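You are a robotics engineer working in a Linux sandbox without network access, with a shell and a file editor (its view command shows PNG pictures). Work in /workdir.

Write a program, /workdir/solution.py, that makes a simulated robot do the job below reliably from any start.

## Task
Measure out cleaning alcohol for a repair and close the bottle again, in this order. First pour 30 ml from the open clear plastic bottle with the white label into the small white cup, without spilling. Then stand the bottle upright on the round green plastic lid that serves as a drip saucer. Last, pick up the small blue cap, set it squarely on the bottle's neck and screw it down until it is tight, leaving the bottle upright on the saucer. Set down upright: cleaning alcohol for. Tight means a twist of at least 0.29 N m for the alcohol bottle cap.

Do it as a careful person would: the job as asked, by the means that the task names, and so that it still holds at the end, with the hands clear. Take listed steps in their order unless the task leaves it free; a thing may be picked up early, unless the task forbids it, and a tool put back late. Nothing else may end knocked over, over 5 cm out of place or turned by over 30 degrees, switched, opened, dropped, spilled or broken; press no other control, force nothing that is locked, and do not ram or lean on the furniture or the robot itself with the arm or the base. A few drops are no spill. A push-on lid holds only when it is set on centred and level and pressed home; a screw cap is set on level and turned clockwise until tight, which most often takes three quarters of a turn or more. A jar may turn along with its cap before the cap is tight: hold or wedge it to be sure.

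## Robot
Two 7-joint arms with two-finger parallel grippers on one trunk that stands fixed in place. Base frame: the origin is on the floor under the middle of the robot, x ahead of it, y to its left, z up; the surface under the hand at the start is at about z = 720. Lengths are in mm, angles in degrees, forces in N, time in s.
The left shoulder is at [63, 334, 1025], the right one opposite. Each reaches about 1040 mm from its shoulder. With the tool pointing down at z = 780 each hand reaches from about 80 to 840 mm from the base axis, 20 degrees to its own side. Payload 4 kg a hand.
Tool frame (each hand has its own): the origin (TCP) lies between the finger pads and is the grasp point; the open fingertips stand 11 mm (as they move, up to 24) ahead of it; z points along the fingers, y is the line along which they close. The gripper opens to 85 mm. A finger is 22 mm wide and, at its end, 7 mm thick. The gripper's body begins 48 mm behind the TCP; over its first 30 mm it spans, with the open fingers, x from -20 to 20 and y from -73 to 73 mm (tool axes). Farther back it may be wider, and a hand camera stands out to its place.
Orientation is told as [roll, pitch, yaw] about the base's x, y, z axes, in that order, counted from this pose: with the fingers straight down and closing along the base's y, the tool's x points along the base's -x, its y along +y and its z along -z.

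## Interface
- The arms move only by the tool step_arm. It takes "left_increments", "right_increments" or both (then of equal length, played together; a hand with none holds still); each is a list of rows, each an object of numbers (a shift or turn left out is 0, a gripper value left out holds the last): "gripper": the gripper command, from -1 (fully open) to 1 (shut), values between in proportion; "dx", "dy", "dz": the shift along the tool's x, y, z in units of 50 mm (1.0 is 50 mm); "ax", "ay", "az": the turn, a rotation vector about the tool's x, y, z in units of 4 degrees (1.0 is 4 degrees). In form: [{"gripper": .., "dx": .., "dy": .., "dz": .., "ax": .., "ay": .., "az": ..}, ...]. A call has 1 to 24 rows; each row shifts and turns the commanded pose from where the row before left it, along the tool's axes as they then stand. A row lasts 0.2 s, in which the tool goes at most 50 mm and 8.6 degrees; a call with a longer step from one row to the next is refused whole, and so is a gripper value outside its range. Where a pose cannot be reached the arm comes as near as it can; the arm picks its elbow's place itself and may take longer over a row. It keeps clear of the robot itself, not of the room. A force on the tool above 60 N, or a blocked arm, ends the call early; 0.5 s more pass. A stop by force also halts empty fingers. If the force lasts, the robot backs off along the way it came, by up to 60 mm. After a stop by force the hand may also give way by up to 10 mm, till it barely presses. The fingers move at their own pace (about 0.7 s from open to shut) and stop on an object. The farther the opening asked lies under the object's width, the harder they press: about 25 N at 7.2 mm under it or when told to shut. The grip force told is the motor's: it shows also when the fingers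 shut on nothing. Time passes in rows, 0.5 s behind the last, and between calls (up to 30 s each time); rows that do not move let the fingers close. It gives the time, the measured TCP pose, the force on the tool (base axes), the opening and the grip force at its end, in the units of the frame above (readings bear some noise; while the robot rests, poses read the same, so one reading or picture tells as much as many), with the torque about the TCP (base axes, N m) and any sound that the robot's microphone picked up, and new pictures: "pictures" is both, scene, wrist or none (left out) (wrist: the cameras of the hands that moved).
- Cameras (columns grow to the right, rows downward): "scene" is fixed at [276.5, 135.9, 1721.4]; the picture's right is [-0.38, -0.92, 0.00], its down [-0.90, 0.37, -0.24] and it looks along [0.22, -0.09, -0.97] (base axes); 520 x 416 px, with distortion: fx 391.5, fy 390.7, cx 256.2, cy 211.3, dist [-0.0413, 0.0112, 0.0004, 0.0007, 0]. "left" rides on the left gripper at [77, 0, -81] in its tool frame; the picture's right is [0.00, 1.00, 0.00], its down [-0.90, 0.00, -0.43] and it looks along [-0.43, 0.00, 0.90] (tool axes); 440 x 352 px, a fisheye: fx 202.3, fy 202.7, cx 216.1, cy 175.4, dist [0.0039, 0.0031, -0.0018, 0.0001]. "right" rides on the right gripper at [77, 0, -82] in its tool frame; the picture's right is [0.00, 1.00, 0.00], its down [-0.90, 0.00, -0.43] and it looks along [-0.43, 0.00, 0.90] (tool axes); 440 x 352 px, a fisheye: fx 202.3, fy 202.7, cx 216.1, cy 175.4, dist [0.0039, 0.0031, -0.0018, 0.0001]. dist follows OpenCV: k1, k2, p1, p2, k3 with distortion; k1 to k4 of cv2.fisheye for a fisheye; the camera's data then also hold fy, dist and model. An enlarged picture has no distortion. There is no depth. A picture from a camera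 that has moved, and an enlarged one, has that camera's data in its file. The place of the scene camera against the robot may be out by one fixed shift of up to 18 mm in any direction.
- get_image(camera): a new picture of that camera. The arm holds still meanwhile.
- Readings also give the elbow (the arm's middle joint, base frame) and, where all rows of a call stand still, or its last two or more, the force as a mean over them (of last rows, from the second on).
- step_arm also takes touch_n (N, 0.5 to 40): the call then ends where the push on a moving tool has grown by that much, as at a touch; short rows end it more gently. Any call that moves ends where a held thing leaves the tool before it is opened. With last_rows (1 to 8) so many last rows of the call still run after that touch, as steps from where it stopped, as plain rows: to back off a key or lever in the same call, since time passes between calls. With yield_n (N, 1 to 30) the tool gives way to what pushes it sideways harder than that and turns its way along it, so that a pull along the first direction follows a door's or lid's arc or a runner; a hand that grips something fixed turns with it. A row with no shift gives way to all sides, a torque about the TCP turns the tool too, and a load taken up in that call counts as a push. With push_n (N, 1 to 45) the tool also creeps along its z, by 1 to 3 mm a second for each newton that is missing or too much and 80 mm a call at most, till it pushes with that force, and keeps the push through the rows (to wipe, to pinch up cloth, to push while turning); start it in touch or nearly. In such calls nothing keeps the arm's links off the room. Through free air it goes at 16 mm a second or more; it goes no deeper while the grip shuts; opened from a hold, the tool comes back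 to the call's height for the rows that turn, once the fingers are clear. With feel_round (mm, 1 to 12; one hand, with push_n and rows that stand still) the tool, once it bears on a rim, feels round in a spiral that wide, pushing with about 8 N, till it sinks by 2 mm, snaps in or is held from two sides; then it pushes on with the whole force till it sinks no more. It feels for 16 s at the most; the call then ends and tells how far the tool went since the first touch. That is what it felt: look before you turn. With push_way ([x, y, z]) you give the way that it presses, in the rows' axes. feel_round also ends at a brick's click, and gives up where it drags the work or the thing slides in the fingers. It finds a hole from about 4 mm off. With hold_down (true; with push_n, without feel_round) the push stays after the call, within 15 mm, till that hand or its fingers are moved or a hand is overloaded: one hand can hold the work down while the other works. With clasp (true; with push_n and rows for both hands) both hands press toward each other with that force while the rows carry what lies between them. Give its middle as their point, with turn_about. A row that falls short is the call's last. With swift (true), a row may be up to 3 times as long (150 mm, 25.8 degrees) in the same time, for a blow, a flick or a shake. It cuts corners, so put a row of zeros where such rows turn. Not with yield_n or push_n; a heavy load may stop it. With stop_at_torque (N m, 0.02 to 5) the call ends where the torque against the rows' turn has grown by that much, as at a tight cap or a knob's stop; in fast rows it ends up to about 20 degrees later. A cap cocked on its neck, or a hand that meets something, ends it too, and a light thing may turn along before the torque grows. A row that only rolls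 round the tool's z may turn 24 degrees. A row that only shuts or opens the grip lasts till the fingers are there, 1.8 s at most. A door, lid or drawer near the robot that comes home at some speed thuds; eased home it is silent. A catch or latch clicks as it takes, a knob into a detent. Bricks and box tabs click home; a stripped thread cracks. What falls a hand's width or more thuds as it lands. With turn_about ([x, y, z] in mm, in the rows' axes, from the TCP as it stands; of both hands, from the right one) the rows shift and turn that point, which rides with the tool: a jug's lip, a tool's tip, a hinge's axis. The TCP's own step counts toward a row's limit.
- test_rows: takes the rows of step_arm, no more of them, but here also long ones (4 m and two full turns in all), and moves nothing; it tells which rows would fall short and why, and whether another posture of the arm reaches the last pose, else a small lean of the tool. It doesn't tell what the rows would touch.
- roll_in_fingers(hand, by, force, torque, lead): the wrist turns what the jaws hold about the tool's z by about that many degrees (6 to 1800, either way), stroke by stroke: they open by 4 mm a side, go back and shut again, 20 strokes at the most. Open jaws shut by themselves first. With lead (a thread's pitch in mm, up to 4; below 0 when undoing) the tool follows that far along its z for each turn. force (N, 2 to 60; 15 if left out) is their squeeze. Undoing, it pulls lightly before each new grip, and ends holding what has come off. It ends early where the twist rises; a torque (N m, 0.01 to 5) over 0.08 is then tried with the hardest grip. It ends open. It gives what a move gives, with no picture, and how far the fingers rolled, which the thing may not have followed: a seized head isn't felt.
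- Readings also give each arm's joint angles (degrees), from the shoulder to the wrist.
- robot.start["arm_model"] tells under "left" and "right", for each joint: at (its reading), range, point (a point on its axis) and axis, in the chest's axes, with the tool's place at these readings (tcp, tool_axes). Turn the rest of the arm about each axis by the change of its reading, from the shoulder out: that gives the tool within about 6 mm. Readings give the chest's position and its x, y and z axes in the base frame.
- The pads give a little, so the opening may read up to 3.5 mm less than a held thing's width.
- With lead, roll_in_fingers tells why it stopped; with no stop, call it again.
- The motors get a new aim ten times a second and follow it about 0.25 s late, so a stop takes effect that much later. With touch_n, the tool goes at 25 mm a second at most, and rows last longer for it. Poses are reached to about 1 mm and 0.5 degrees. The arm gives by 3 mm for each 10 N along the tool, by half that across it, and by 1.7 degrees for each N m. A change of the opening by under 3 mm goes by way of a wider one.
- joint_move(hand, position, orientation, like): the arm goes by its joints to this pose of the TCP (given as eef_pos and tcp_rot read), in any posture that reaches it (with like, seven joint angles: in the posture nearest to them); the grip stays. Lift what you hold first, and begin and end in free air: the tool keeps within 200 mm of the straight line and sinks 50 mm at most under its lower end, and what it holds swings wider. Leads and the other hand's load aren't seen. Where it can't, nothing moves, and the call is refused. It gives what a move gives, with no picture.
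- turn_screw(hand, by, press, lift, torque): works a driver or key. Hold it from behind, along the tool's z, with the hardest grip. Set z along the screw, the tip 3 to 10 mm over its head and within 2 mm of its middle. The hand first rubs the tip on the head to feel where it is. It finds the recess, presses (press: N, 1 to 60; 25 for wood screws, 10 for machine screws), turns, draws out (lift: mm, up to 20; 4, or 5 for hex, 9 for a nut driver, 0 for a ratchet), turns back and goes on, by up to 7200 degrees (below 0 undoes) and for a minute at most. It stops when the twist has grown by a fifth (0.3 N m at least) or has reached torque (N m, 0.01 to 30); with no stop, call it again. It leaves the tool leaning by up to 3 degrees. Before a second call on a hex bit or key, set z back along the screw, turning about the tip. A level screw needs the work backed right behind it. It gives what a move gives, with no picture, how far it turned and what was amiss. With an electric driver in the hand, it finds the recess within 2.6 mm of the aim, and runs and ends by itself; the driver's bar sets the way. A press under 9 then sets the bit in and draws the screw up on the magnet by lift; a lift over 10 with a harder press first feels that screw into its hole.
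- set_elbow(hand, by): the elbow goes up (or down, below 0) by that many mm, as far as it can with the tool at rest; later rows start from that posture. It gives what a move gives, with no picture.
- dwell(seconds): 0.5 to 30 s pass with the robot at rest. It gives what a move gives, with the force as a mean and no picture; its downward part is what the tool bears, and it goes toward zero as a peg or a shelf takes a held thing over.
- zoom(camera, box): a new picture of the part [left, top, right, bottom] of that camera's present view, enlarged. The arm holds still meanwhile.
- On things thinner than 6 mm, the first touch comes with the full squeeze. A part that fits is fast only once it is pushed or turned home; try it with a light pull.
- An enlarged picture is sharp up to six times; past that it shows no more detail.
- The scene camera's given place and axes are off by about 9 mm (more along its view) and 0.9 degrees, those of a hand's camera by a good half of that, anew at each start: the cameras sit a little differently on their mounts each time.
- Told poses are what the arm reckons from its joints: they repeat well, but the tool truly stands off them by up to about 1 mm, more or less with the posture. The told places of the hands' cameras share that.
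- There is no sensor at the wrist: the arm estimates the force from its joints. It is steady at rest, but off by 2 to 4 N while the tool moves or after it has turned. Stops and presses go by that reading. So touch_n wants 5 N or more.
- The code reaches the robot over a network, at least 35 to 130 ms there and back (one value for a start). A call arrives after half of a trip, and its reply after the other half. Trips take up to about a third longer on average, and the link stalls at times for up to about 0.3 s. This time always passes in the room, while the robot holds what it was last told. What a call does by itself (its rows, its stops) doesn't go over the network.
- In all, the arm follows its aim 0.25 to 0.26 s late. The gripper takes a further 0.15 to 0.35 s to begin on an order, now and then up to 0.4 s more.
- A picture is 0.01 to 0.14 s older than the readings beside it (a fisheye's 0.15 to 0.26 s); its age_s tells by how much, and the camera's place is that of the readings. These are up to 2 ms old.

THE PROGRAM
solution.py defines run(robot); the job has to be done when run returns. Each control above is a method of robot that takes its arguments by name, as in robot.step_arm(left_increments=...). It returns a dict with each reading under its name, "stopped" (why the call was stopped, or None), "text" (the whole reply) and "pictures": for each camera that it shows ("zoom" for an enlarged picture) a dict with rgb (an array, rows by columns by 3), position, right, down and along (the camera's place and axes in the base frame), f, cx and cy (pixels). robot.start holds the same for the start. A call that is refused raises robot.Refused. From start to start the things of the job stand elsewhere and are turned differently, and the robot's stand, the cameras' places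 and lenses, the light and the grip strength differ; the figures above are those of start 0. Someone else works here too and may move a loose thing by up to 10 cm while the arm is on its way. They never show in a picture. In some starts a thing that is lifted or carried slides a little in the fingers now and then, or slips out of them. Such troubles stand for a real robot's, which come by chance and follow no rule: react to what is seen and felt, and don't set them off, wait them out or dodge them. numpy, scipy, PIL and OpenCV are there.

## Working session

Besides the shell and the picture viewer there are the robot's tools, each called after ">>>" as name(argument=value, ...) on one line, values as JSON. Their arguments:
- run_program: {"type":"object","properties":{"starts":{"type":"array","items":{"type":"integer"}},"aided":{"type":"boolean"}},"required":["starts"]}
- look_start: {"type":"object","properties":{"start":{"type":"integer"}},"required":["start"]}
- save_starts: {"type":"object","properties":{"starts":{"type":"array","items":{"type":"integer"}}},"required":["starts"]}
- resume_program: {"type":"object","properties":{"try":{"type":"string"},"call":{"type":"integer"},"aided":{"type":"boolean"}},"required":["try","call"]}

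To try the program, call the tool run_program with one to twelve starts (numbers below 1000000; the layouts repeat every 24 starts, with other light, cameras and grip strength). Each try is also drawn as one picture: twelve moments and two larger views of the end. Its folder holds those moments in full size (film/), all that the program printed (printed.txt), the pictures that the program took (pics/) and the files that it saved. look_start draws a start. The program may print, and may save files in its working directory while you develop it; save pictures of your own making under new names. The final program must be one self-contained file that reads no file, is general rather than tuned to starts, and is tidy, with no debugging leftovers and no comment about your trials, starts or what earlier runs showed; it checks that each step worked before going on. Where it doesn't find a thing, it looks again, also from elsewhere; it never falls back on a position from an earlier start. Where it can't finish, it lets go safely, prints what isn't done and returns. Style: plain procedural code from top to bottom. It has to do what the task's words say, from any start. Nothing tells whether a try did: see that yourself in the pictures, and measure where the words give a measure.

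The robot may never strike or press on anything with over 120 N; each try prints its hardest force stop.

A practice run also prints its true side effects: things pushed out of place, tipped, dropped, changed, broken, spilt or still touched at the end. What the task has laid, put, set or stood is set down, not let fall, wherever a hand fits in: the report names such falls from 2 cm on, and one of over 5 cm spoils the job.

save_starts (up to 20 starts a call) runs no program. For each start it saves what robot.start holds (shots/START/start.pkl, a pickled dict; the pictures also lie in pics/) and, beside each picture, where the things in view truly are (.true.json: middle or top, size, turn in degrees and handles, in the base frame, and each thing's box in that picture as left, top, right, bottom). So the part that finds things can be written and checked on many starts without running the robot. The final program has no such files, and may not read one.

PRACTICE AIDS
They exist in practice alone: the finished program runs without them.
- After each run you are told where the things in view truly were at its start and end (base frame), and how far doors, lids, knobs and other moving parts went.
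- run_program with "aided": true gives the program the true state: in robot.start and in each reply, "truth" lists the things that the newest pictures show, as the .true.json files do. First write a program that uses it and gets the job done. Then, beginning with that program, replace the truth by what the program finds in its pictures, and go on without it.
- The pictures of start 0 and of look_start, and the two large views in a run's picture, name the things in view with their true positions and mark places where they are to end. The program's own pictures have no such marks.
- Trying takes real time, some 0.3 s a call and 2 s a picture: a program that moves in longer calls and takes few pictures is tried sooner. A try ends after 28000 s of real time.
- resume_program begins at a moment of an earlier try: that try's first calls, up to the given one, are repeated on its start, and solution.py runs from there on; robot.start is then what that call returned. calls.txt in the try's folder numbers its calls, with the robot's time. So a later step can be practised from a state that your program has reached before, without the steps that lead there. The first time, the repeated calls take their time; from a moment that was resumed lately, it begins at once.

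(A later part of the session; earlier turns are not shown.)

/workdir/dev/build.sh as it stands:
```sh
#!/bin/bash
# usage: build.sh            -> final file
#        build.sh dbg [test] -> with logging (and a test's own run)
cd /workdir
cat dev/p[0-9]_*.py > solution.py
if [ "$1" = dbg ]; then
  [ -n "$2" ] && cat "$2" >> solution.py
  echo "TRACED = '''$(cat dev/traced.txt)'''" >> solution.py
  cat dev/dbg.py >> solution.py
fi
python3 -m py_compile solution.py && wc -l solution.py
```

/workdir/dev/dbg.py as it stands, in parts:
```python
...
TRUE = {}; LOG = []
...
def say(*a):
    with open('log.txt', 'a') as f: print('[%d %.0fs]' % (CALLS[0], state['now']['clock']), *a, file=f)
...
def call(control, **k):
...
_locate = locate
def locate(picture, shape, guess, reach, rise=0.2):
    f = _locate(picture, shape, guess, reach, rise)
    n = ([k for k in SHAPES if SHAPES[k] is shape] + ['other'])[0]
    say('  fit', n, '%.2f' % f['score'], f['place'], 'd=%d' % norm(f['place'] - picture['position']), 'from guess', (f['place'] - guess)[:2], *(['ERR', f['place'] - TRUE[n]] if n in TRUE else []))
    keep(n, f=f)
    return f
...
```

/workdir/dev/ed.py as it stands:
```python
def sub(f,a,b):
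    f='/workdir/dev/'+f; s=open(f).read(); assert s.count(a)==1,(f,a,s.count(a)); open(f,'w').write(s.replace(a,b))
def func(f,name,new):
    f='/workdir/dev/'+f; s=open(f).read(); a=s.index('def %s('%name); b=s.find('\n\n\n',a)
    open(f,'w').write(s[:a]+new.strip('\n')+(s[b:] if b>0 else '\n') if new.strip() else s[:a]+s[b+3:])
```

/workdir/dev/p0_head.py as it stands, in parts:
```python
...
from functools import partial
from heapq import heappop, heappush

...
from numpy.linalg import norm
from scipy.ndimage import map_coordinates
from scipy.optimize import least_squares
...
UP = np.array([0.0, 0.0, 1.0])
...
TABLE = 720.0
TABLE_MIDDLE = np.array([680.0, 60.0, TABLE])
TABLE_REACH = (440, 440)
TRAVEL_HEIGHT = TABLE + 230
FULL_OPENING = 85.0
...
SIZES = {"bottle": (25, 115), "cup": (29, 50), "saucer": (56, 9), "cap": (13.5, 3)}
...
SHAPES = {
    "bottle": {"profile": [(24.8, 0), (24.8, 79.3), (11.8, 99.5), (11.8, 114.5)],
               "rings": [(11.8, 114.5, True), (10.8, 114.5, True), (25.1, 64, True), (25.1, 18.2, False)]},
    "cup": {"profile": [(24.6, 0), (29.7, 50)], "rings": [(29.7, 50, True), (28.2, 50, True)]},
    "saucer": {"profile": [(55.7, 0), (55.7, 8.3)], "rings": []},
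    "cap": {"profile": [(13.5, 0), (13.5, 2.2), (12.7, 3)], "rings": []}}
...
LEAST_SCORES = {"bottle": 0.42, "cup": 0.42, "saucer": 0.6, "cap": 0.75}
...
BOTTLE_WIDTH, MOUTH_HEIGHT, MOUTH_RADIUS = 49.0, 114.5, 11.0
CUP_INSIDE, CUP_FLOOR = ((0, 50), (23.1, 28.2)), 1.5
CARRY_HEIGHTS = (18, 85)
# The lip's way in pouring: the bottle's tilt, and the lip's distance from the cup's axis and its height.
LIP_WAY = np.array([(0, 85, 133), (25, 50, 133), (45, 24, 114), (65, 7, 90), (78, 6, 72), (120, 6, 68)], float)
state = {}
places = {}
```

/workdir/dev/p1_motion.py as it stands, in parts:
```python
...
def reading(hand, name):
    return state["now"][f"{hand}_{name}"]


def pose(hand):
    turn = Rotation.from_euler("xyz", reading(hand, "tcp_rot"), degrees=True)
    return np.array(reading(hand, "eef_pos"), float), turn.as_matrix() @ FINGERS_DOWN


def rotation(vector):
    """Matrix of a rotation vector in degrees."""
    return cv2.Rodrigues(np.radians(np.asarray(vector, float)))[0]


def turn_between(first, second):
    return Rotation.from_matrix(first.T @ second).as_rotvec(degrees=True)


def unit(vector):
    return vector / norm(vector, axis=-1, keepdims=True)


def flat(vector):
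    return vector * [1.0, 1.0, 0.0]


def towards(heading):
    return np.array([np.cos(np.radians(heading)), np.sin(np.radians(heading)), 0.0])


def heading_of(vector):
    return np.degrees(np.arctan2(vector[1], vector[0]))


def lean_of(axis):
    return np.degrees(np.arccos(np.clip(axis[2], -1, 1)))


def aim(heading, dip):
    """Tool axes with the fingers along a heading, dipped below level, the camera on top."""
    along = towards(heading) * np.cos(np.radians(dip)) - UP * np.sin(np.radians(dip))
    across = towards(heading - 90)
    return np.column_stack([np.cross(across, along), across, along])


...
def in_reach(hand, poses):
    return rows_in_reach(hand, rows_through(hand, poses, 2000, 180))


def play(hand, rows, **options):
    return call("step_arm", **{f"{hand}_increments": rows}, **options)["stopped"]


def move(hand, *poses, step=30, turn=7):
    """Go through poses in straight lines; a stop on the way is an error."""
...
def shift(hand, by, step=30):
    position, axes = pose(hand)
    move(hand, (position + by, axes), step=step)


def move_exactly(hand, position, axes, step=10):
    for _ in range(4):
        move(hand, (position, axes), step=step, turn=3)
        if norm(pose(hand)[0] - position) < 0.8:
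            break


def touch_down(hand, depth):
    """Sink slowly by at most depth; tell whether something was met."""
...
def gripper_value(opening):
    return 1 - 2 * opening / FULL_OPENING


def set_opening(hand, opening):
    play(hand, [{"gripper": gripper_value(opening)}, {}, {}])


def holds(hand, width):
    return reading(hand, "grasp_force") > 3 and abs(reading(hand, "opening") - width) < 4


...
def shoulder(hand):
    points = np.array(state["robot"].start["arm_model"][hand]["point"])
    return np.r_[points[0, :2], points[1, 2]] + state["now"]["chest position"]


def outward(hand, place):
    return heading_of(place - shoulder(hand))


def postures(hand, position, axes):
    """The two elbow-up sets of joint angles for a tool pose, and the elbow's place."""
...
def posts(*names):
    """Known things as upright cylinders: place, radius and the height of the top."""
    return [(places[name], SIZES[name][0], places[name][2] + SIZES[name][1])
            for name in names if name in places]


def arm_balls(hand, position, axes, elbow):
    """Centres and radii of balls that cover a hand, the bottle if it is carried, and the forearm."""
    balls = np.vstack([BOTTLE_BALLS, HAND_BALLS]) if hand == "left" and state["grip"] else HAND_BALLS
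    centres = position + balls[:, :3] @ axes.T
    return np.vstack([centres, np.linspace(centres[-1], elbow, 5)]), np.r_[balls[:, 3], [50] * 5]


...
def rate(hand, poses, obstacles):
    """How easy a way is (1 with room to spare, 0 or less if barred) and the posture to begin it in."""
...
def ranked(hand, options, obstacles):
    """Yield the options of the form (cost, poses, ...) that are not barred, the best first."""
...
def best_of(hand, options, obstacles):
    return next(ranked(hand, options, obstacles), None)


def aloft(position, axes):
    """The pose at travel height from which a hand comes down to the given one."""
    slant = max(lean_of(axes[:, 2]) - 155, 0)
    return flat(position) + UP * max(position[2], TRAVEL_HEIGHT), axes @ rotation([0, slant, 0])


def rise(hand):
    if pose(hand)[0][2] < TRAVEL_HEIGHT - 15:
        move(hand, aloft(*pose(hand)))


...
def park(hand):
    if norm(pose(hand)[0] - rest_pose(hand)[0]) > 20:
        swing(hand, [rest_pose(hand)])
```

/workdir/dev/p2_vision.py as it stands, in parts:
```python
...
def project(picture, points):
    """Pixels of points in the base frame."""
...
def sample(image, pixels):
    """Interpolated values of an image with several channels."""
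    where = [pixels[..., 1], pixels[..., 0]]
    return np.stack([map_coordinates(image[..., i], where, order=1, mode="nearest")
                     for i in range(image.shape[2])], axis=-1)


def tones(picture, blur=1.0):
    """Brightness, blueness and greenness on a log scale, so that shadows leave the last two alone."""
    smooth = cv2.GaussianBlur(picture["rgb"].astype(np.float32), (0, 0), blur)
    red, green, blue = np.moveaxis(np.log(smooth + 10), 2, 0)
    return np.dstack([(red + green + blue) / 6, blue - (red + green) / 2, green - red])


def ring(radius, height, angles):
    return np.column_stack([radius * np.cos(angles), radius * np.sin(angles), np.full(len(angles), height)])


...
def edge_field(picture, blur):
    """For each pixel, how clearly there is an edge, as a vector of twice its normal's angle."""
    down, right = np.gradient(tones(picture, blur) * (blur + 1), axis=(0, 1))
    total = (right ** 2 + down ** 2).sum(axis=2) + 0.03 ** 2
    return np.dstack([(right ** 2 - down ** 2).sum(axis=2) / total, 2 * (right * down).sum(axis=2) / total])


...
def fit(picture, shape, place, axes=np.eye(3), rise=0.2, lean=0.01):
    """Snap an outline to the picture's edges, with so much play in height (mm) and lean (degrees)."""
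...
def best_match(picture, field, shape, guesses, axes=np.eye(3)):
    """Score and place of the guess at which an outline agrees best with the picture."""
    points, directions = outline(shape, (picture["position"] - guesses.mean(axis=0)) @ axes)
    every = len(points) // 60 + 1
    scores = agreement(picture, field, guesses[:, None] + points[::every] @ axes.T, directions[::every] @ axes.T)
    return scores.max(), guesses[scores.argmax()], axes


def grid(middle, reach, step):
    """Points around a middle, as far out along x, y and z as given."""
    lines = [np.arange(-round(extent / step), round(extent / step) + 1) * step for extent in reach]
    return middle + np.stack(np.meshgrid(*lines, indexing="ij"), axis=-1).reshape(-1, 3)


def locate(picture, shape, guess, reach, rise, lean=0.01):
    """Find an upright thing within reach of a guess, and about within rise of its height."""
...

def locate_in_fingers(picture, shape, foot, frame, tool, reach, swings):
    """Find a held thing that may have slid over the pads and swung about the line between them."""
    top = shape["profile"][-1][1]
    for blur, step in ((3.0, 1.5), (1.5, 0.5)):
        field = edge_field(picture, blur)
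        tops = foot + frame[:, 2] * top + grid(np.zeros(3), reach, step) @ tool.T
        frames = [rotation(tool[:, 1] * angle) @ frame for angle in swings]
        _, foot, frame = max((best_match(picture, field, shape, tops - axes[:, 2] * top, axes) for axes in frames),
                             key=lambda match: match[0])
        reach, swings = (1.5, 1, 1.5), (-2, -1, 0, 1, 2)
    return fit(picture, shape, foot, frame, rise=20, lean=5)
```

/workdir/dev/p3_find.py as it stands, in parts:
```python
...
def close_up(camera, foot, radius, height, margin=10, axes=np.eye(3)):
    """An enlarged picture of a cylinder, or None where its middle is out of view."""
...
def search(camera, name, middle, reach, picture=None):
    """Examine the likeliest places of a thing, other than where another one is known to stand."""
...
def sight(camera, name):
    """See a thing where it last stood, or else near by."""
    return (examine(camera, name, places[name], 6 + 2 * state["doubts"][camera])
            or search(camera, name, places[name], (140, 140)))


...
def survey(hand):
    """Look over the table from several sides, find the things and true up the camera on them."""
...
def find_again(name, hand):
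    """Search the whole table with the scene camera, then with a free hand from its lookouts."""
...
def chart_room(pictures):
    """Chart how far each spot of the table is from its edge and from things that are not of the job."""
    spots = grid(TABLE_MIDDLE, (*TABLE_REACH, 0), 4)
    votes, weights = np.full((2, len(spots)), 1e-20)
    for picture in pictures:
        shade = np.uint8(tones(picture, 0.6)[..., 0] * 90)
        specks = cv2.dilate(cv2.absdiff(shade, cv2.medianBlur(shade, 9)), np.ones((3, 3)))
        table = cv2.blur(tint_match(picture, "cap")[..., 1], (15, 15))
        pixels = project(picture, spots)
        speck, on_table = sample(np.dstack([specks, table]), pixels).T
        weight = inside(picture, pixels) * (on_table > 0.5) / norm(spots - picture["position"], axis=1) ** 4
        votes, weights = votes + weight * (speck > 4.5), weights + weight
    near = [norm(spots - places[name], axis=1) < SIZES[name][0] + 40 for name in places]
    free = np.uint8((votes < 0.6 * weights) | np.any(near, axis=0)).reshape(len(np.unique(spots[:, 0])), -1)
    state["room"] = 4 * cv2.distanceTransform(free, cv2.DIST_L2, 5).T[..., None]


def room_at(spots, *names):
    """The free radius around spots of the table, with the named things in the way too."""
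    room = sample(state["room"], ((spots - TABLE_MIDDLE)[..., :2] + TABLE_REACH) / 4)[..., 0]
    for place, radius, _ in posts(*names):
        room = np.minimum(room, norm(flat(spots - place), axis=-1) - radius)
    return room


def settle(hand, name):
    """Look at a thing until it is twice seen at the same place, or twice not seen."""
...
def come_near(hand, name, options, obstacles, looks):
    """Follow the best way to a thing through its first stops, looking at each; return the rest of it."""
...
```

View /tmp/m.png

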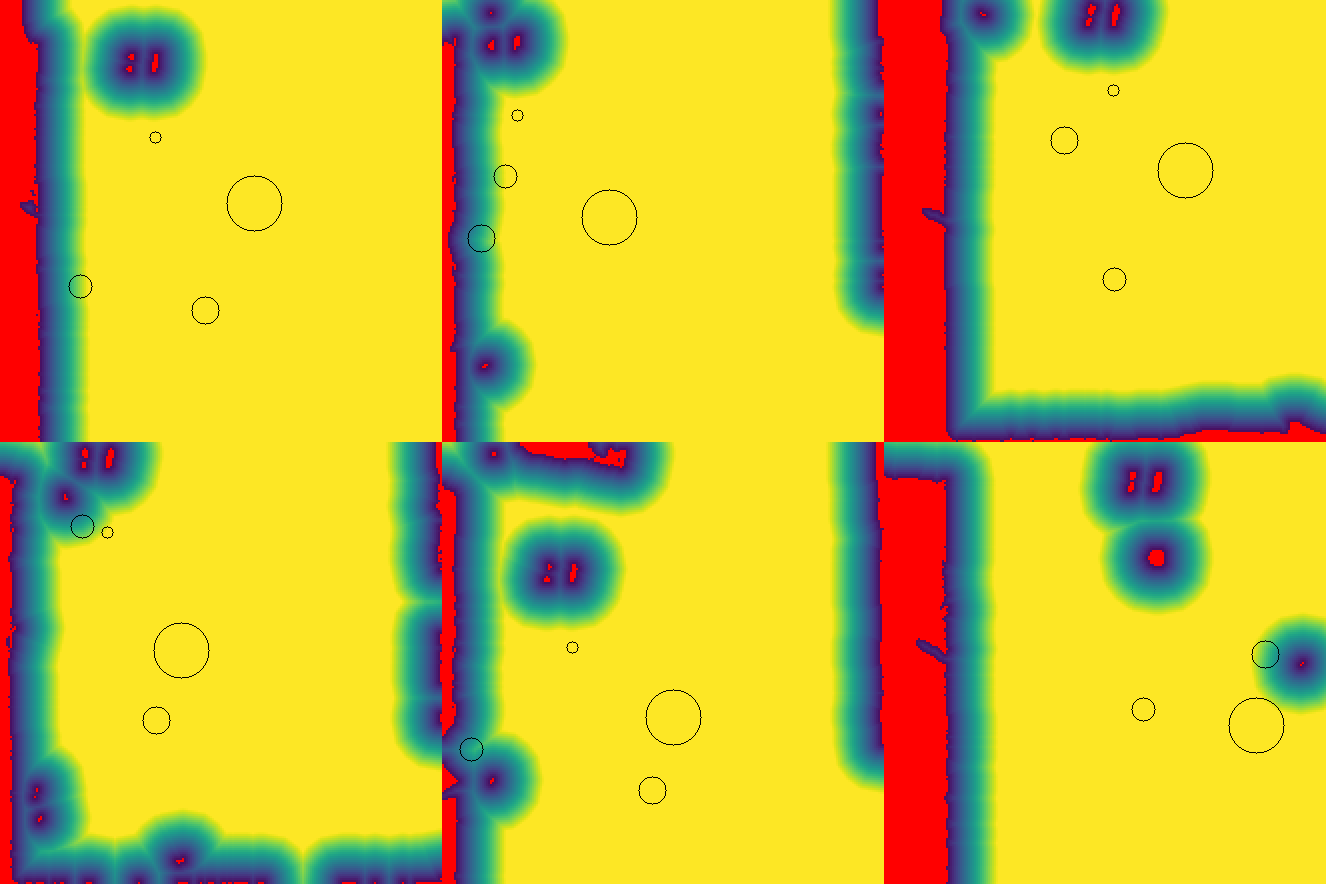

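```bash
cd /workdir && python3 - <<'E'
exec(open('dev/ed.py').read())
sub('p3_find.py','''    near = [norm(spots - places[name], axis=1) < SIZES[name][0] + 40 for name in places]
    free = np.uint8((votes < 0.6 * weights) | np.any(near, axis=0)).reshape(len(np.unique(spots[:, 0])), -1)
''','''    for place, radius, top in posts(*places):
        gap = norm(spots - place, axis=1) - radius
        votes[(gap < 25) | (gap < 40 + (top - TABLE) / 2) & (weights > 1e-19)] = 0
    free = np.uint8(votes < 0.6 * weights).reshape(len(np.unique(spots[:, 0])), -1)
''')
sub('p0_head.py','''CARRY_HEIGHTS = (18, 85)
''','''# Ways to carry the bottle: the height of its foot, and a detour towards the shoulder and to the side.
CARRY_WAYS = [(18, 0, 0), (18, 130, 0), (18, 0, 130), (18, 0, -130), (18, 260, 0), (42, 0, 0), (90, 0, 0)]
''')
sub('p0_head.py','''LIP_WAY = np.array([(0, 85, 133), (25, 50, 133), (45, 24, 114), (65, 7, 90), (78, 6, 72), (120, 6, 68)], float)
''','''LIP_WAY = np.array([(0, 100, 133), (25, 58, 134), (45, 24, 116), (65, 2, 91), (78, 0, 75), (95, 0, 64)], float)
DOSE = 30.0
# The tilt at which the bottle begins to run, and the ml that each further degree lets out.
FLOW_TILT, FLOW_PER_DEGREE = 80.0, 4.9
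# Sliding strokes: the opening, the fingertips' lead and lift, their first and last distance from the
# thing's middle, the dips, and whether they stand beyond it (1), short of it (-1) or inside its rim (0).
PULL_SAUCER = {"opening": 14, "lead": 24, "lift": 1.5, "offsets": (25, 46), "dips": (55, 45), "facing": 0}
PUSH_SAUCER = {"opening": 85, "lead": 11, "lift": 3.0, "offsets": (55, 38), "dips": (35, 50), "facing": -1}
PULL_CAP = {"opening": 16, "lead": 24, "lift": 0.3, "offsets": (26, 12), "dips": (60, 50), "facing": 1}
CAPPING_REACH = 690.0
SAUCER_FLOOR = 3.0
CAP_WIDTH, CAP_HEIGHT, CAP_AHEAD = 27.0, 13.8, 34.5
NECK_HEIGHT = 15.0
NECK = {"profile": [(11.8, 0), (11.8, 15)], "rings": [(11.8, 15, True), (10.8, 15, True)]}
LIFTED_CAP = {"profile": [(13.5, 0), (13.5, 13), (12.7, 13.8)], "rings": [(13.5, 13, False)]}
TIGHT_TWISTS = (0.42, 0.37, 0.33)
''')
E
cat > dev/p4_slide.py <<'E'
# ---------------------------------------------------------------- sliding things into reach and back

def next_stops(name, goals, others):
    """The ends of the first legs of the best routes, of one or two legs, from a thing to any of some goals."""
    start, radius = places[name], SIZES[name][0]
    stops = np.vstack([goals, grid((start + goals.mean(axis=0)) / 2, (200, 200, 0), 50)])
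    stops = stops[norm(stops - start, axis=1) > 15, None]
    room = np.minimum(*(room_at(np.linspace(ends, stops, 21)[1:], *others).min(axis=0) for ends in (start, goals)))
    rest = norm(goals - stops, axis=2)
    costs = norm(stops - start, axis=2) + rest + 150 * (rest > 0) + 15 * np.maximum(radius + 25 - room, 0)
    costs = np.where(room > radius, costs, np.inf).min(axis=1)
    return [stops[i, 0] for i in np.argsort(costs)[:24:4] if np.isfinite(costs[i])]


def sliding_options(name, stroke, goals, others, hand):
    for rank, stop in enumerate(next_stops(name, goals, others)):
        travel = unit(stop - places[name])
        for turn in range(-70, 71, 10):
            heading = outward(hand, (places[name] + stop) / 2) + turn
            side = stroke["facing"] * towards(heading) if stroke["facing"] else travel
            slant = 1 + side @ travel if stroke["facing"] else 0
            for dip in stroke["dips"] if slant < 0.1 else ():
                axes = aim(heading, dip)
                first, last = (place + side * offset - axes @ [-11, 0, stroke["lead"]]
                               for place, offset in zip((places[name], stop), stroke["offsets"]))
                away = UP * 80 - towards(heading) * 50
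                way = [(position, axes) for position in
                       (first + away, first + UP * 20, first + UP * 3, last + UP * 3, last + away)]
                yield rank / 8 + abs(turn) / 300 + 4 * slant + (dip != stroke["dips"][0]) / 3, [aloft(*way[0]), *way]


def slide(name, stroke, goals, others):
    """Slide a thing over the table with the fingertips, by one leg of its route to one of some goals."""
    options = partial(sliding_options, name, stroke, goals, others)
    obstacles = partial(posts, *others)
    offers = {hand: best_of(hand, options(hand), obstacles()) for hand in ("left", "right") if len(goals)}
    if not any(offers.values()):
        raise RuntimeError(f"there is no free way to slide the {name}")
    hand = min((hand for hand in offers if offers[hand]), key=lambda hand: offers[hand][0])
    set_opening(hand, stroke["opening"])
    _, first, last, away = (position for position, _ in come_near(hand, name, options, obstacles, 2))
    state["homes"].setdefault(name, places[name])
    if not touch_down(hand, 25) or abs(pose(hand)[0][2] - first[2] + 1) > 4.5:
        raise RuntimeError(f"the fingertips did not come down at the {name}")
    position, axes = pose(hand)
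    position += UP * stroke["lift"]
    places[name] = places[name] + last - first - unit(last - first) * np.ptp(stroke["offsets"])
    move(hand, (position, axes), (position + unit(last - first) * 25, axes), step=3)
    move(hand, (position + last - first, axes), step=6)
    shift(hand, UP * 20 - unit(last - first) * 12, step=6)
    move(hand, (away, axes), step=15)
    found = settle(hand, name)
    set_opening(hand, FULL_OPENING)
    park(hand)
    if not found:
        find_again(name, hand)


def capping_reach(spots):
    return norm(flat(spots - shoulder("right")), axis=-1)


def fetch_saucer():
    """Pull the saucer to where the right hand can stand upright over it, unless it lies there."""
    others = ("bottle", "cup", "cap")
    for _ in range(4):
        if capping_reach(places["saucer"]) < CAPPING_REACH:
            return
        spots = grid(TABLE_MIDDLE, (220, 300, 0), 20)
        roomy = (room_at(spots, *others) > 85) & (room_at(spots, "cup", "cap") > 105)
        slide("saucer", PULL_SAUCER, spots[roomy & (capping_reach(spots) < CAPPING_REACH - 20)], others)
    raise RuntimeError("the saucer did not come within reach")


def return_saucer():
    """Push the saucer, with the closed bottle on it, back to where it lay."""
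    home = state["homes"].get("saucer", places["saucer"])
    for _ in range(4):
        if norm(places["saucer"] - home) < 25:
            return
        spots = grid(home, (12, 12, 0), 12)
        roomiest = np.argmax(np.minimum(room_at(spots, "cup"), 75) - 0.1 * norm(spots - home, axis=1))
        slide("saucer", PUSH_SAUCER, spots[[roomiest]], ["cup"])
    raise RuntimeError("the saucer did not get back to its place")


E
cat > dev/p5_bottle.py <<'E'
# ---------------------------------------------------------------- taking and carrying the bottle

def grasp_way(heading, dip, height, behind):
    """Stops on the way to a grip round the standing bottle."""
    stops = [(places["bottle"] - towards(heading) * (behind + back) + UP * (height + up), aim(heading, dip))
             for back, up in ((105, 90), (55, 10), (0, 0))]
    return [aloft(*stops[0]), *stops]


def lifting_options(hand):
    onward = flat(TABLE_MIDDLE) + UP * TRAVEL_HEIGHT, aim(outward(hand, TABLE_MIDDLE), 15)
    for turn in range(-90, 91, 10):
        way = grasp_way(outward(hand, places["bottle"]) + turn, 15, 50, 3)
        yield abs(turn) / 200, [*way, way[1], onward]


def close_on_bottle(options):
    move_exactly("left", *come_near("left", "bottle", options, partial(posts, "cup"), 3)[0])
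    set_opening("left", 57)
    set_opening("left", 0)
    if not holds("left", BOTTLE_WIDTH):
        raise RuntimeError("the fingers did not close on the bottle")


def let_go_of_bottle():
    set_opening("left", 57)
    set_opening("left", FULL_OPENING)
    state["grip"] = None
    position, axes = pose("left")
    back = -unit(flat(axes[:, 2]))
    move("left", (position + back * 25 + UP * 25, axes), (position + back * 70 + UP * 90, axes), step=12)


def note_grip(foot, axis):
    """Keep the bottle's pose in the tool frame, where the pads hold it midway between them."""
    position, axes = pose("left")
    foot, axis = np.array([foot - position, axis]) @ axes * [1, 0, 1]
    across = np.array([0.0, -1.0, 0.0])
    state["grip"] = foot, np.column_stack([np.cross(across, unit(axis)), across, unit(axis)])


def held_bottle():
    """The held bottle's foot and axes; their x lies along the hand's heading."""
    position, axes = pose("left")
    return position + axes @ state["grip"][0], axes @ state["grip"][1]


def hand_for(foot, frame):
    axes = frame @ state["grip"][1].T
    return foot - axes @ state["grip"][0], axes


def upright_at(foot):
    """The hand's pose with the bottle upright on a given foot, at the present heading."""
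    return hand_for(foot, rotation(UP * heading_of(held_bottle()[1][:, 0])))


def see_held_bottle():
    """Measure anew how the bottle sits in the fingers."""
    foot, frame = held_bottle()
    picture = holds("left", BOTTLE_WIDTH) and close_up("left", foot, *SIZES["bottle"], axes=frame)
    found = picture and locate_in_fingers(picture, SHAPES["bottle"], foot, frame, pose("left")[1])
    if not found or found["score"] < LEAST_SCORES["bottle"]:
        raise RuntimeError("the bottle is not seen in the fingers")
    note_grip(found["place"], found["axes"][:, 2])


def well_held():
    """Whether the bottle still sits about where the fingers took it."""
    foot, frame = state["grip"]
    ahead, _, height = -foot @ frame
    return abs(ahead + 3) < 7 and abs(height - 50) < 12 and abs(lean_of(frame[:, 2]) - 105) < 8


def take_bottle():
    """Have the bottle in a good grip, setting it down first if it has slid."""
    if state["grip"] and not well_held():
        put_bottle_aside()
    if not state["grip"]:
        close_on_bottle(lifting_options)
        note_grip(places["bottle"], UP)
        see_held_bottle()


def carrying_options(goal, onward):
    """Ways to carry the upright bottle to a pose of the hand: low where possible, or else over things."""
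    foot = held_bottle()[0]
    goal_height = (goal[0] + goal[1] @ state["grip"][0])[2]
    for height, back, aside in CARRY_WAYS:
        lifted = upright_at(flat(foot) + UP * (TABLE + height))
        over = goal[0] + UP * (TABLE + height - goal_height), goal[1]
        axes = lifted[1] @ rotation(turn_between(lifted[1], goal[1]) / 2)
        halfway = (lifted[0] + over[0]) / 2 - unit(flat(axes[:, 2])) * back + axes[:, 1] * aside, axes
        yield height / 70 + np.hypot(back, aside) / 700, [pose("left"), lifted, halfway, over, goal, *onward]


def carry(options, purpose):
    """Carry the bottle by the best of some options, and return what else that option tells."""
    foot = held_bottle()[0]
    obstacles = posts("cup") + [post for post in posts("saucer") if norm(flat(post[0] - foot)) > 95]
    for _, way, *rest in islice(ranked("left", options, obstacles), 12):
        if in_reach("left", way[1:]):
            move("left", way[1], step=6, turn=2)
            move("left", *way[2:4], step=14, turn=4)
            see_held_bottle()
            return rest
    raise RuntimeError(f"the left arm has no free way to {purpose}")


def set_bottle_down(spot):
    """Bring the bottle upright over a spot near by, sink until it stands, and let go."""
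    foot = held_bottle()[0]
    level = UP * max(foot[2], TABLE + 20)
    move("left", upright_at(flat(foot) + level), upright_at(flat(spot) + level), step=10, turn=2)
    for _ in range(3):
        see_held_bottle()
        move("left", upright_at(spot + UP * 9), step=6, turn=2)
        touched = touch_down("left", 16)
        see_held_bottle()
        foot, frame = held_bottle()
        if touched and foot[2] < spot[2] + 3.5 and lean_of(frame[:, 2]) < 4:
            places["bottle"] = flat(foot) + UP * spot[2]
            let_go_of_bottle()
            return
    raise RuntimeError("the bottle did not come to stand")


def put_bottle_aside():
    below = flat(held_bottle()[0]) + UP * TABLE
    spots = grid(below, (120, 120, 0), 30)
    options = [(cost + norm(spot - below) / 100, way, spot)
               for spot in spots[room_at(spots, "cup", "saucer", "cap") > 45]
               for cost, way in carrying_options(upright_at(spot + UP * 18), [])]
    set_bottle_down(*carry(options, "a free spot"))


def standing_options():
    """Ways to a stop beside the saucer, from where it can be seen."""
    for turn in range(-75, 76, 15):
        heading = outward("left", places["saucer"]) + turn
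        frame = rotation(UP * heading)
        over = hand_for(places["saucer"] + UP * SAUCER_FLOOR, frame)
        for side in (-50, 50):
            beside = hand_for(places["saucer"] - towards(heading + side) * 120 + UP * 18, frame)
            ease = rate("left", [beside, over], posts("cup"))[0]
            for cost, way in carrying_options(beside, [(over[0] + UP * 90, over[1])]) if ease > 0 else ():
                yield cost + abs(turn) / 200 - ease, way


def stand_bottle_on_saucer():
    for _ in range(5):
        if capping_reach(places["saucer"]) >= CAPPING_REACH:
            clear_hands()
            fetch_saucer()
        take_bottle()
        planned = places["saucer"]
        carry(standing_options(), "the saucer")
        see_from_carry("saucer")
        if norm(places["saucer"] - planned) < 10:
            set_bottle_down(places["saucer"] + UP * SAUCER_FLOOR)
            if settle("left", "bottle") and sight("left", "saucer") and on_saucer():
                return
    raise RuntimeError("the bottle did not get onto the saucer")


def on_saucer():
    return norm(flat(places["bottle"] - places["saucer"])) < 20


def see_from_carry(name):
    """See a thing from the hand that carries the bottle, or else search for it with free hands."""
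    if not (settle("left", name) or search("scene", name, TABLE_MIDDLE, TABLE_REACH)):
        clear_hands()
        find_again(name, "left")
        raise RuntimeError(f"the {name} was not where it had been")


# ---------------------------------------------------------------- pouring

def pouring_pose(heading, side, tilt):
    """The hand's pose with the bottle tilted to one side of the heading, towards the cup."""
    ahead = towards(heading + side)
    tilted = rotation(np.cross(UP, ahead) * tilt)
    back, height = (np.interp(tilt, LIP_WAY[:, 0], column) for column in LIP_WAY.T[1:])
    lip = places["cup"] - towards(heading + 55 * np.sign(side)) * back + UP * height
    return hand_for(lip - tilted @ (ahead * MOUTH_RADIUS + UP * MOUTH_HEIGHT), tilted @ rotation(UP * heading))


def pouring_options():
    for turn in range(-90, 91, 15):
        heading = outward("left", places["cup"]) + turn
        for side in (-80, -65, 65, 80):
            tilting = [pouring_pose(heading, side, tilt) for tilt in (0, 45, 92)]
            ease = rate("left", tilting, [])[0]
            for cost, way in carrying_options(tilting[0], []) if ease > 0 else ():
                yield cost + abs(turn) / 300 - abs(side) / 50 - ease, way, heading, side


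def tilt_bottle(heading, side, end, turn):
    start = lean_of(held_bottle()[1][:, 2])
    tilts = np.linspace(start, end, int(abs(end - start) / turn) + 2)[1:]
    move("left", *(pouring_pose(heading, side, tilt) for tilt in tilts), step=12)


def cup_volume():
    """The liquid in the cup in ml, from the height at which its tint ends on the far wall."""
    picture = close_up("left", places["cup"], *SIZES["cup"], margin=4)
    found = picture and locate(picture, SHAPES["cup"], places["cup"], 4.5, 1)
    if not found or found["score"] < LEAST_SCORES["cup"]:
        raise RuntimeError("the cup is no longer seen in its place")
    heights = np.arange(0, 45, 0.25)
    radii = np.interp(heights, *CUP_INSIDE)
    far_side = np.radians(heading_of(found["place"] - picture["position"])) + np.linspace(-0.5, 0.5, 41)
    wall = found["place"] + np.array([ring(radius, height, far_side) for radius, height in zip(radii, heights)])
    tint = sample(tones(picture, 1.5), project(picture, wall))[..., 1:].sum(axis=2)
    fall = gaussian_filter1d(np.median(tint[:-8] - tint[8:], axis=1), 1.5)
    level = heights[4:-4][fall.argmax()] - 0.5 if fall.max() > 0.022 else 0
    return np.pi * (radii[(heights > CUP_FLOOR) & (heights <= level)] ** 2).sum() * 0.25 / 1000


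def trickle(heading, side, limit, volume):
    """Tilt on up to a limit while watching the cup, until the dose is in or the flow has had its time."""
    tilt_bottle(heading, side, 72, 5)
    for tilt in [*np.linspace(75, limit, 7), *[None] * 8]:
        before, volume = volume, cup_volume()
        if volume + np.clip(volume - before, 0, 2) >= DOSE:
            return
        if tilt:
            see_held_bottle()
            tilt_bottle(heading, side, tilt, 1)
        else:
            call("dwell", seconds=0.5)


def pour():
    limit = FLOW_TILT + (DOSE + 3) / FLOW_PER_DEGREE
    for _ in range(10):
        take_bottle()
        planned = places["cup"]
        heading, side = carry(pouring_options(), "the cup")
        see_from_carry("cup")
        see_held_bottle()
        if norm(places["cup"] - planned) > 10 or not well_held():
            continue
        move("left", pouring_pose(heading, side, 0), step=10, turn=2)
        volume = cup_volume()
        if volume < DOSE - 1.5:
            try:
                trickle(heading, side, limit, volume)
            finally:
                tilt_bottle(heading, side, 0, 3.5)
            call("dwell", seconds=1)
            volume = cup_volume()
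            see_held_bottle()
        if volume >= DOSE - 1.5:
            print(f"The cup holds {volume:.1f} ml.")
            return
        limit += min(0.7 * (DOSE - volume) / FLOW_PER_DEGREE, 3)
    raise RuntimeError("the dose did not get into the cup")


E
cat > dev/p6_cap.py <<'E'
# ---------------------------------------------------------------- the cap

def picking_options(holder, hand):
    """Ways to pick up the cap and bring it over the bottle, crosswise to the hand that holds that."""
    across = heading_of(holder[1][:, 2]) + 90
    over = places["bottle"] + UP * 195
    for turn in range(-150, 151, 30):
        way = [(places["cap"] + UP * height, aim(across + turn, 90)) for height in (110, 36, 23, 198)]
        yield abs(turn) / 300, [aloft(*way[0]), *way, (over, aim(across, 90)), (over, aim(across - 100, 90))]


def around_holder(holder):
    """The obstacles for the right hand while the left one holds the bottle."""
    centres, radii = arm_balls("left", *holder, postures("left", *holder)[1])
    return posts("bottle", "cup") + list(zip(centres, radii, centres[:, 2] + radii))


def holding_options(hand):
    """Ways to take hold of the bottle on the saucer that leave room to pick up the cap."""
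    for turn in range(-75, 76, 15):
        way = grasp_way(outward(hand, places["bottle"]) + turn, 8, 52, 10)
        ease = 1
        if "cap" in places:
            obstacles = around_holder(way[-1])
            pick = best_of("right", picking_options(way[-1], "right"), obstacles)
            ease = rate("right", pick[1], obstacles)[0] if pick else 0
        if ease > 0:
            yield abs(turn) / 200 - ease, way


def fetch_cap():
    """Pull the cap to where the right hand can pick it up, unless it lies there."""
    others = ("bottle", "cup", "saucer")
    for _ in range(4):
        if best_of("left", holding_options("left"), posts("cup")):
            return
        spots = grid(places["cap"], (140, 140, 0), 20)
        roomy = (room_at(spots) > 60) & (room_at(spots, *others) >= np.minimum(room_at(spots), 100))
        clear_hands()
        slide("cap", PULL_CAP, spots[roomy & (capping_reach(spots) < CAPPING_REACH - 10)], others)
    raise RuntimeError("the cap did not come within reach")


def pick_up_cap():
    """Pinch the cap off the table and bring it over the bottle."""
    holder = pose("left")
    grip, lifted, over, _ = come_near("right", "cap", partial(picking_options, holder),
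                                      partial(around_holder, holder), 2)[1:]
    set_opening("right", 35)
    move_exactly("right", grip[0] + UP * 7, grip[1])
    if not touch_down("right", 14) or abs(pose("right")[0][2] - grip[0][2]) > 2.5:
        raise RuntimeError("the fingertips did not come down beside the cap")
    play("right", [{}] * 5 + [{"gripper": gripper_value(CAP_WIDTH - 4)}] + [{}] * 6, push_n=7)
    move("right", (grip[0] + UP * 15, grip[1]), step=4)
    if not holds("right", CAP_WIDTH):
        raise RuntimeError("the fingers did not get hold of the cap")
    move("right", lifted, over, step=20)


def see_part(camera, shape, foot, lean=0.01):
    """Find the bottle's neck, or the cap while it is off the table, near where it should be."""
    picture = close_up(camera, foot, 14, 15)
    found = picture and locate(picture, shape, foot, 9, 2, lean)
    if not found or found["score"] < 0.4:
        raise RuntimeError(f"the {camera} camera does not show the {'neck' if shape is NECK else 'cap'}")
    return found


def see_held_cap(camera, lean=0.01):
    if not holds("right", CAP_WIDTH):
        raise RuntimeError("the cap has left the fingers")
    position, axes = pose("right")
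    return see_part(camera, LIFTED_CAP, position + axes[:, 2] * CAP_AHEAD, lean)


def seat_cap():
    """Line the cap up with the neck, each camera judging across its view, and lower it onto the thread."""
    guess = places["bottle"] + UP * (MOUTH_HEIGHT - NECK_HEIGHT)
    call("dwell", seconds=0.5)
    neck = see_part("left", NECK, guess)["place"]
    gap = see_part("right", NECK, guess)["place"] - see_held_cap("right")["place"]
    position, axes = pose("right")
    position = flat(position + gap) + UP * (guess[2] + NECK_HEIGHT + 4 + CAP_AHEAD)
    along, across = unit(flat(pose("left")[1][:, 2])), pose("left")[1][:, 1]
    for nudge in (0, 1.5, -3):
        position = position + along * nudge
        for _ in range(4):
            move_exactly("right", position, axes)
            cap = see_held_cap("left", lean=8)
            slant = np.degrees(np.cross(cap["axes"][:, 2], UP) @ along)
            top = cap["place"] + cap["axes"][:, 2] * CAP_HEIGHT
            aside = (neck - top) @ across
            if abs(aside) < 0.6 and abs(slant) < 1.5:
                break
            upright = rotation(along * slant) @ axes
            position = position + across * aside + (axes - upright)[:, 2] * (CAP_AHEAD - CAP_HEIGHT)
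            axes = upright
        hover = pose("right")[0][2]
        touched = touch_down("right", 20)
        standing = top[2] - (hover - pose("right")[0][2]) - neck[2] - NECK_HEIGHT
        say("standing", standing, pose("right")[0][2] - places["bottle"][2])
        if touched and 4.7 < standing < 9 and holds("right", CAP_WIDTH):
            play("right", [{}] * 3 + [{"az": 3}] * 8, push_n=5, stop_at_torque=0.25)
            del places["cap"]
            set_opening("right", 40)
            return
    raise RuntimeError("the cap did not settle on the thread")


def tighten_cap():
    """Take the seated cap deeper between the fingers and turn it until it is tight."""
    middle = pose("right")[0] + pose("right")[1][:, 2] * (CAP_AHEAD - CAP_HEIGHT)
    axes = aim(heading_of(pose("left")[1][:, 2]) + 90, 90)
    for twist in TIGHT_TWISTS:
        move_exactly("right", flat(middle) + UP * (places["bottle"][2] + 135), axes)
        stopped = call("roll_in_fingers", hand="right", by=540, force=15, torque=twist, lead=3)["text"]
        set_opening("right", 45)
        if "rose to the torque" in stopped:
            return
    raise RuntimeError("the cap did not become tight")


def see_closed_bottle(hand):
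    cap = see_part(hand, LIFTED_CAP, places["bottle"] + UP * (118 - CAP_HEIGHT), lean=8)
    if lean_of(cap["axes"][:, 2]) > 4:
        raise RuntimeError("the cap does not sit squarely")


def close_bottle():
    fetch_cap()
    close_on_bottle(holding_options)
    pick_up_cap()
    seat_cap()
    tighten_cap()
    shift("right", UP * 50, step=15)
    see_closed_bottle("left")
    park("right")
    let_go_of_bottle()
    clear_hands()


E
cat > dev/p7_main.py <<'E'
# ---------------------------------------------------------------- the job

def clear_hands():
    """Set down whatever is carried, open both hands and take them to their rests."""
    if state["grip"] and holds("left", BOTTLE_WIDTH):
        put_bottle_aside()
    for hand in ("right", "left"):
        rise(hand)
        if reading(hand, "opening") < FULL_OPENING - 5:
            set_opening(hand, FULL_OPENING)
        park(hand)


def look_around():
    clear_hands()
    pictures = survey("left") + survey("right")
    for name in SHAPES:
        if name not in places:
            find_again(name, "left")
    chart_room(pictures)


def run(robot):
    cameras = ("scene", "left", "right")
    places.clear()
    state.update(robot=robot, now=robot.start, views={}, grip=None, homes={},
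                 mounts=dict.fromkeys(cameras, np.zeros(6)), doubts=dict.fromkeys(cameras, 8.0))
    for step in (look_around, fetch_saucer, pour, stand_bottle_on_saucer, close_bottle, return_saucer):
        step()
E
sed -i 's/^from heapq import heappop, heappush/&\nfrom itertools import islice/; s/from scipy.ndimage import map_coordinates/from scipy.ndimage import gaussian_filter1d, map_coordinates/' dev/p0_head.py
python3 - <<'E'
exec(open('/workdir/dev/ed.py').read())
func('p2_vision.py','locate_in_fingers','''
def locate_in_fingers(picture, shape, foot, frame, tool):
    """Find a held thing that may have slid over the pads and swung about the line between them."""
    top = shape["profile"][-1][1]
    for blur, reach, step, swings in ((3.0, (24, 0, 21), 1.5, range(-15, 16, 3)),
                                      (1.5, (1.5, 1, 1.5), 0.5, range(-2, 3))):
        field = edge_field(picture, blur)
        tops = foot + frame[:, 2] * top + grid(np.zeros(3), reach, step) @ tool.T
        frames = [rotation(tool[:, 1] * angle) @ frame for angle in swings]
        _, foot, frame = max((best_match(picture, field, shape, tops - axes[:, 2] * top, axes) for axes in frames),
                             key=lambda match: match[0])
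    return fit(picture, shape, foot, frame, rise=20, lean=5)
''')
sub('dbg.py','''def locate(picture, shape, guess, reach, rise=0.2):
    f = _locate(picture, shape, guess, reach, rise)
    n = ([k for k in SHAPES if SHAPES[k] is shape] + ['other'])[0]
''','''def locate(picture, shape, guess, *a):
    f = _locate(picture, shape, guess, *a)
    n = ([k for k in SHAPES if SHAPES[k] is shape] + ['neck' if shape is NECK else 'lcap'])[0]
    if n in ('neck', 'lcap'): say('     lean', f['axes'][:2, 2] * 57.3, 'dz %.1f' % (f['place'] - guess)[2], [TRUE.get(k) for k in (('bottle', 'bottle_') if n == 'neck' else ('cap', 'cap_'))])
''')
E
echo "survey search take_bottle carry come_near find_again slide cup_volume trickle tilt_bottle put_bottle_aside set_bottle_down stand_bottle_on_saucer close_bottle fetch_cap pick_up_cap seat_cap tighten_cap return_saucer clear_hands touch_down" > dev/traced.txt
dev/build.sh dbg
```

```text
1301 solution.py
```

>>> run_program(starts=[0], aided=true)

```text
start 0: the program ran to its end; ended at 307 s after 315 calls; force stops 0; side effects: alcohol/cap tipped; dish was pushed out of place; alcohol is still touched; picture: runs/018_start0/film.png
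truly, at the start (base frame, mm): cleaning alcohol bottle middle [400.0, 193.0, 777.0], turned 6.0 degrees; parts washing cup middle [651.0, 241.0, 745.0], turned -153.0 degrees; green plastic lid middle [748.0, 26.0, 724.0], turned 176.0 degrees; alcohol bottle cap middle [550.0, -105.0, 721.0], turned 90.0 degrees; blackened fuse middle [550.0, -255.0, 723.0], turned 100.0 degrees; glass fuse middle [500.0, -255.0, 723.0], turned 100.0 degrees; dusting brush middle [548.0, -415.0, 724.0], turned 10.0 degrees
truly, at the end (base frame, mm): cleaning alcohol bottle middle [659.0, -50.0, 780.0], turned 50.0 degrees; parts washing cup middle [651.0, 241.0, 745.0], turned -153.0 degrees; green plastic lid middle [658.0, -51.0, 724.0], turned 173.0 degrees; alcohol bottle cap middle [566.0, -97.0, 721.0], turned 13.0 degrees; blackened fuse middle [550.0, -255.0, 723.0], turned 100.0 degrees; glass fuse middle [500.0, -255.0, 723.0], turned 100.0 degrees; dusting brush middle [548.0, -415.0, 724.0], turned 10.0 degrees; spares drawer middle [456.0, 220.0, 556.0], slid to 0.0 (shut 0.0, open 280.0); tool drawer middle [456.0, -340.0, 556.0], slid to 0.0 (shut 0.0, open 280.0); grey 9 V battery middle [578.0, -500.0, 728.0], turned -180.0 degrees
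truly, parts that move: spares drawer slides from 0 (shut) to 280 (open) mm: 0 at the start, 0 to 0 on the way, 0 at the end; tool drawer slides from 0 (shut) to 280 (open) mm: 0 at the start, 0 to 0 on the way, 0 at the end
The cup holds 34.1 ml.
)
    ~~~~^^^^^^^
  File "solution.py", line 1231, in run
    step()
    ~~~~^^
  File "solution.py", line 1287, in g
    r = f(*a, **k)
  File "solution.py", line 1193, in close_bottle
    pick_up_cap()
    ~~~~~~~~~~~^^
  File "solution.py", line 1287, in g
    r = f(*a, **k)
  File "solution.py", line 1118, in pick_up_cap
    move("right", lifted, over, step=20)
    ~~~~^^^^^^^^^^^^^^^^^^^^^^^^^^^^^^^^
  File "solution.py", line 163, in move
    raise RuntimeError(stopped)
RuntimeError: stopped in row 12 (right hand): the held thing left the tool; the commanded pose is now the measured one
```

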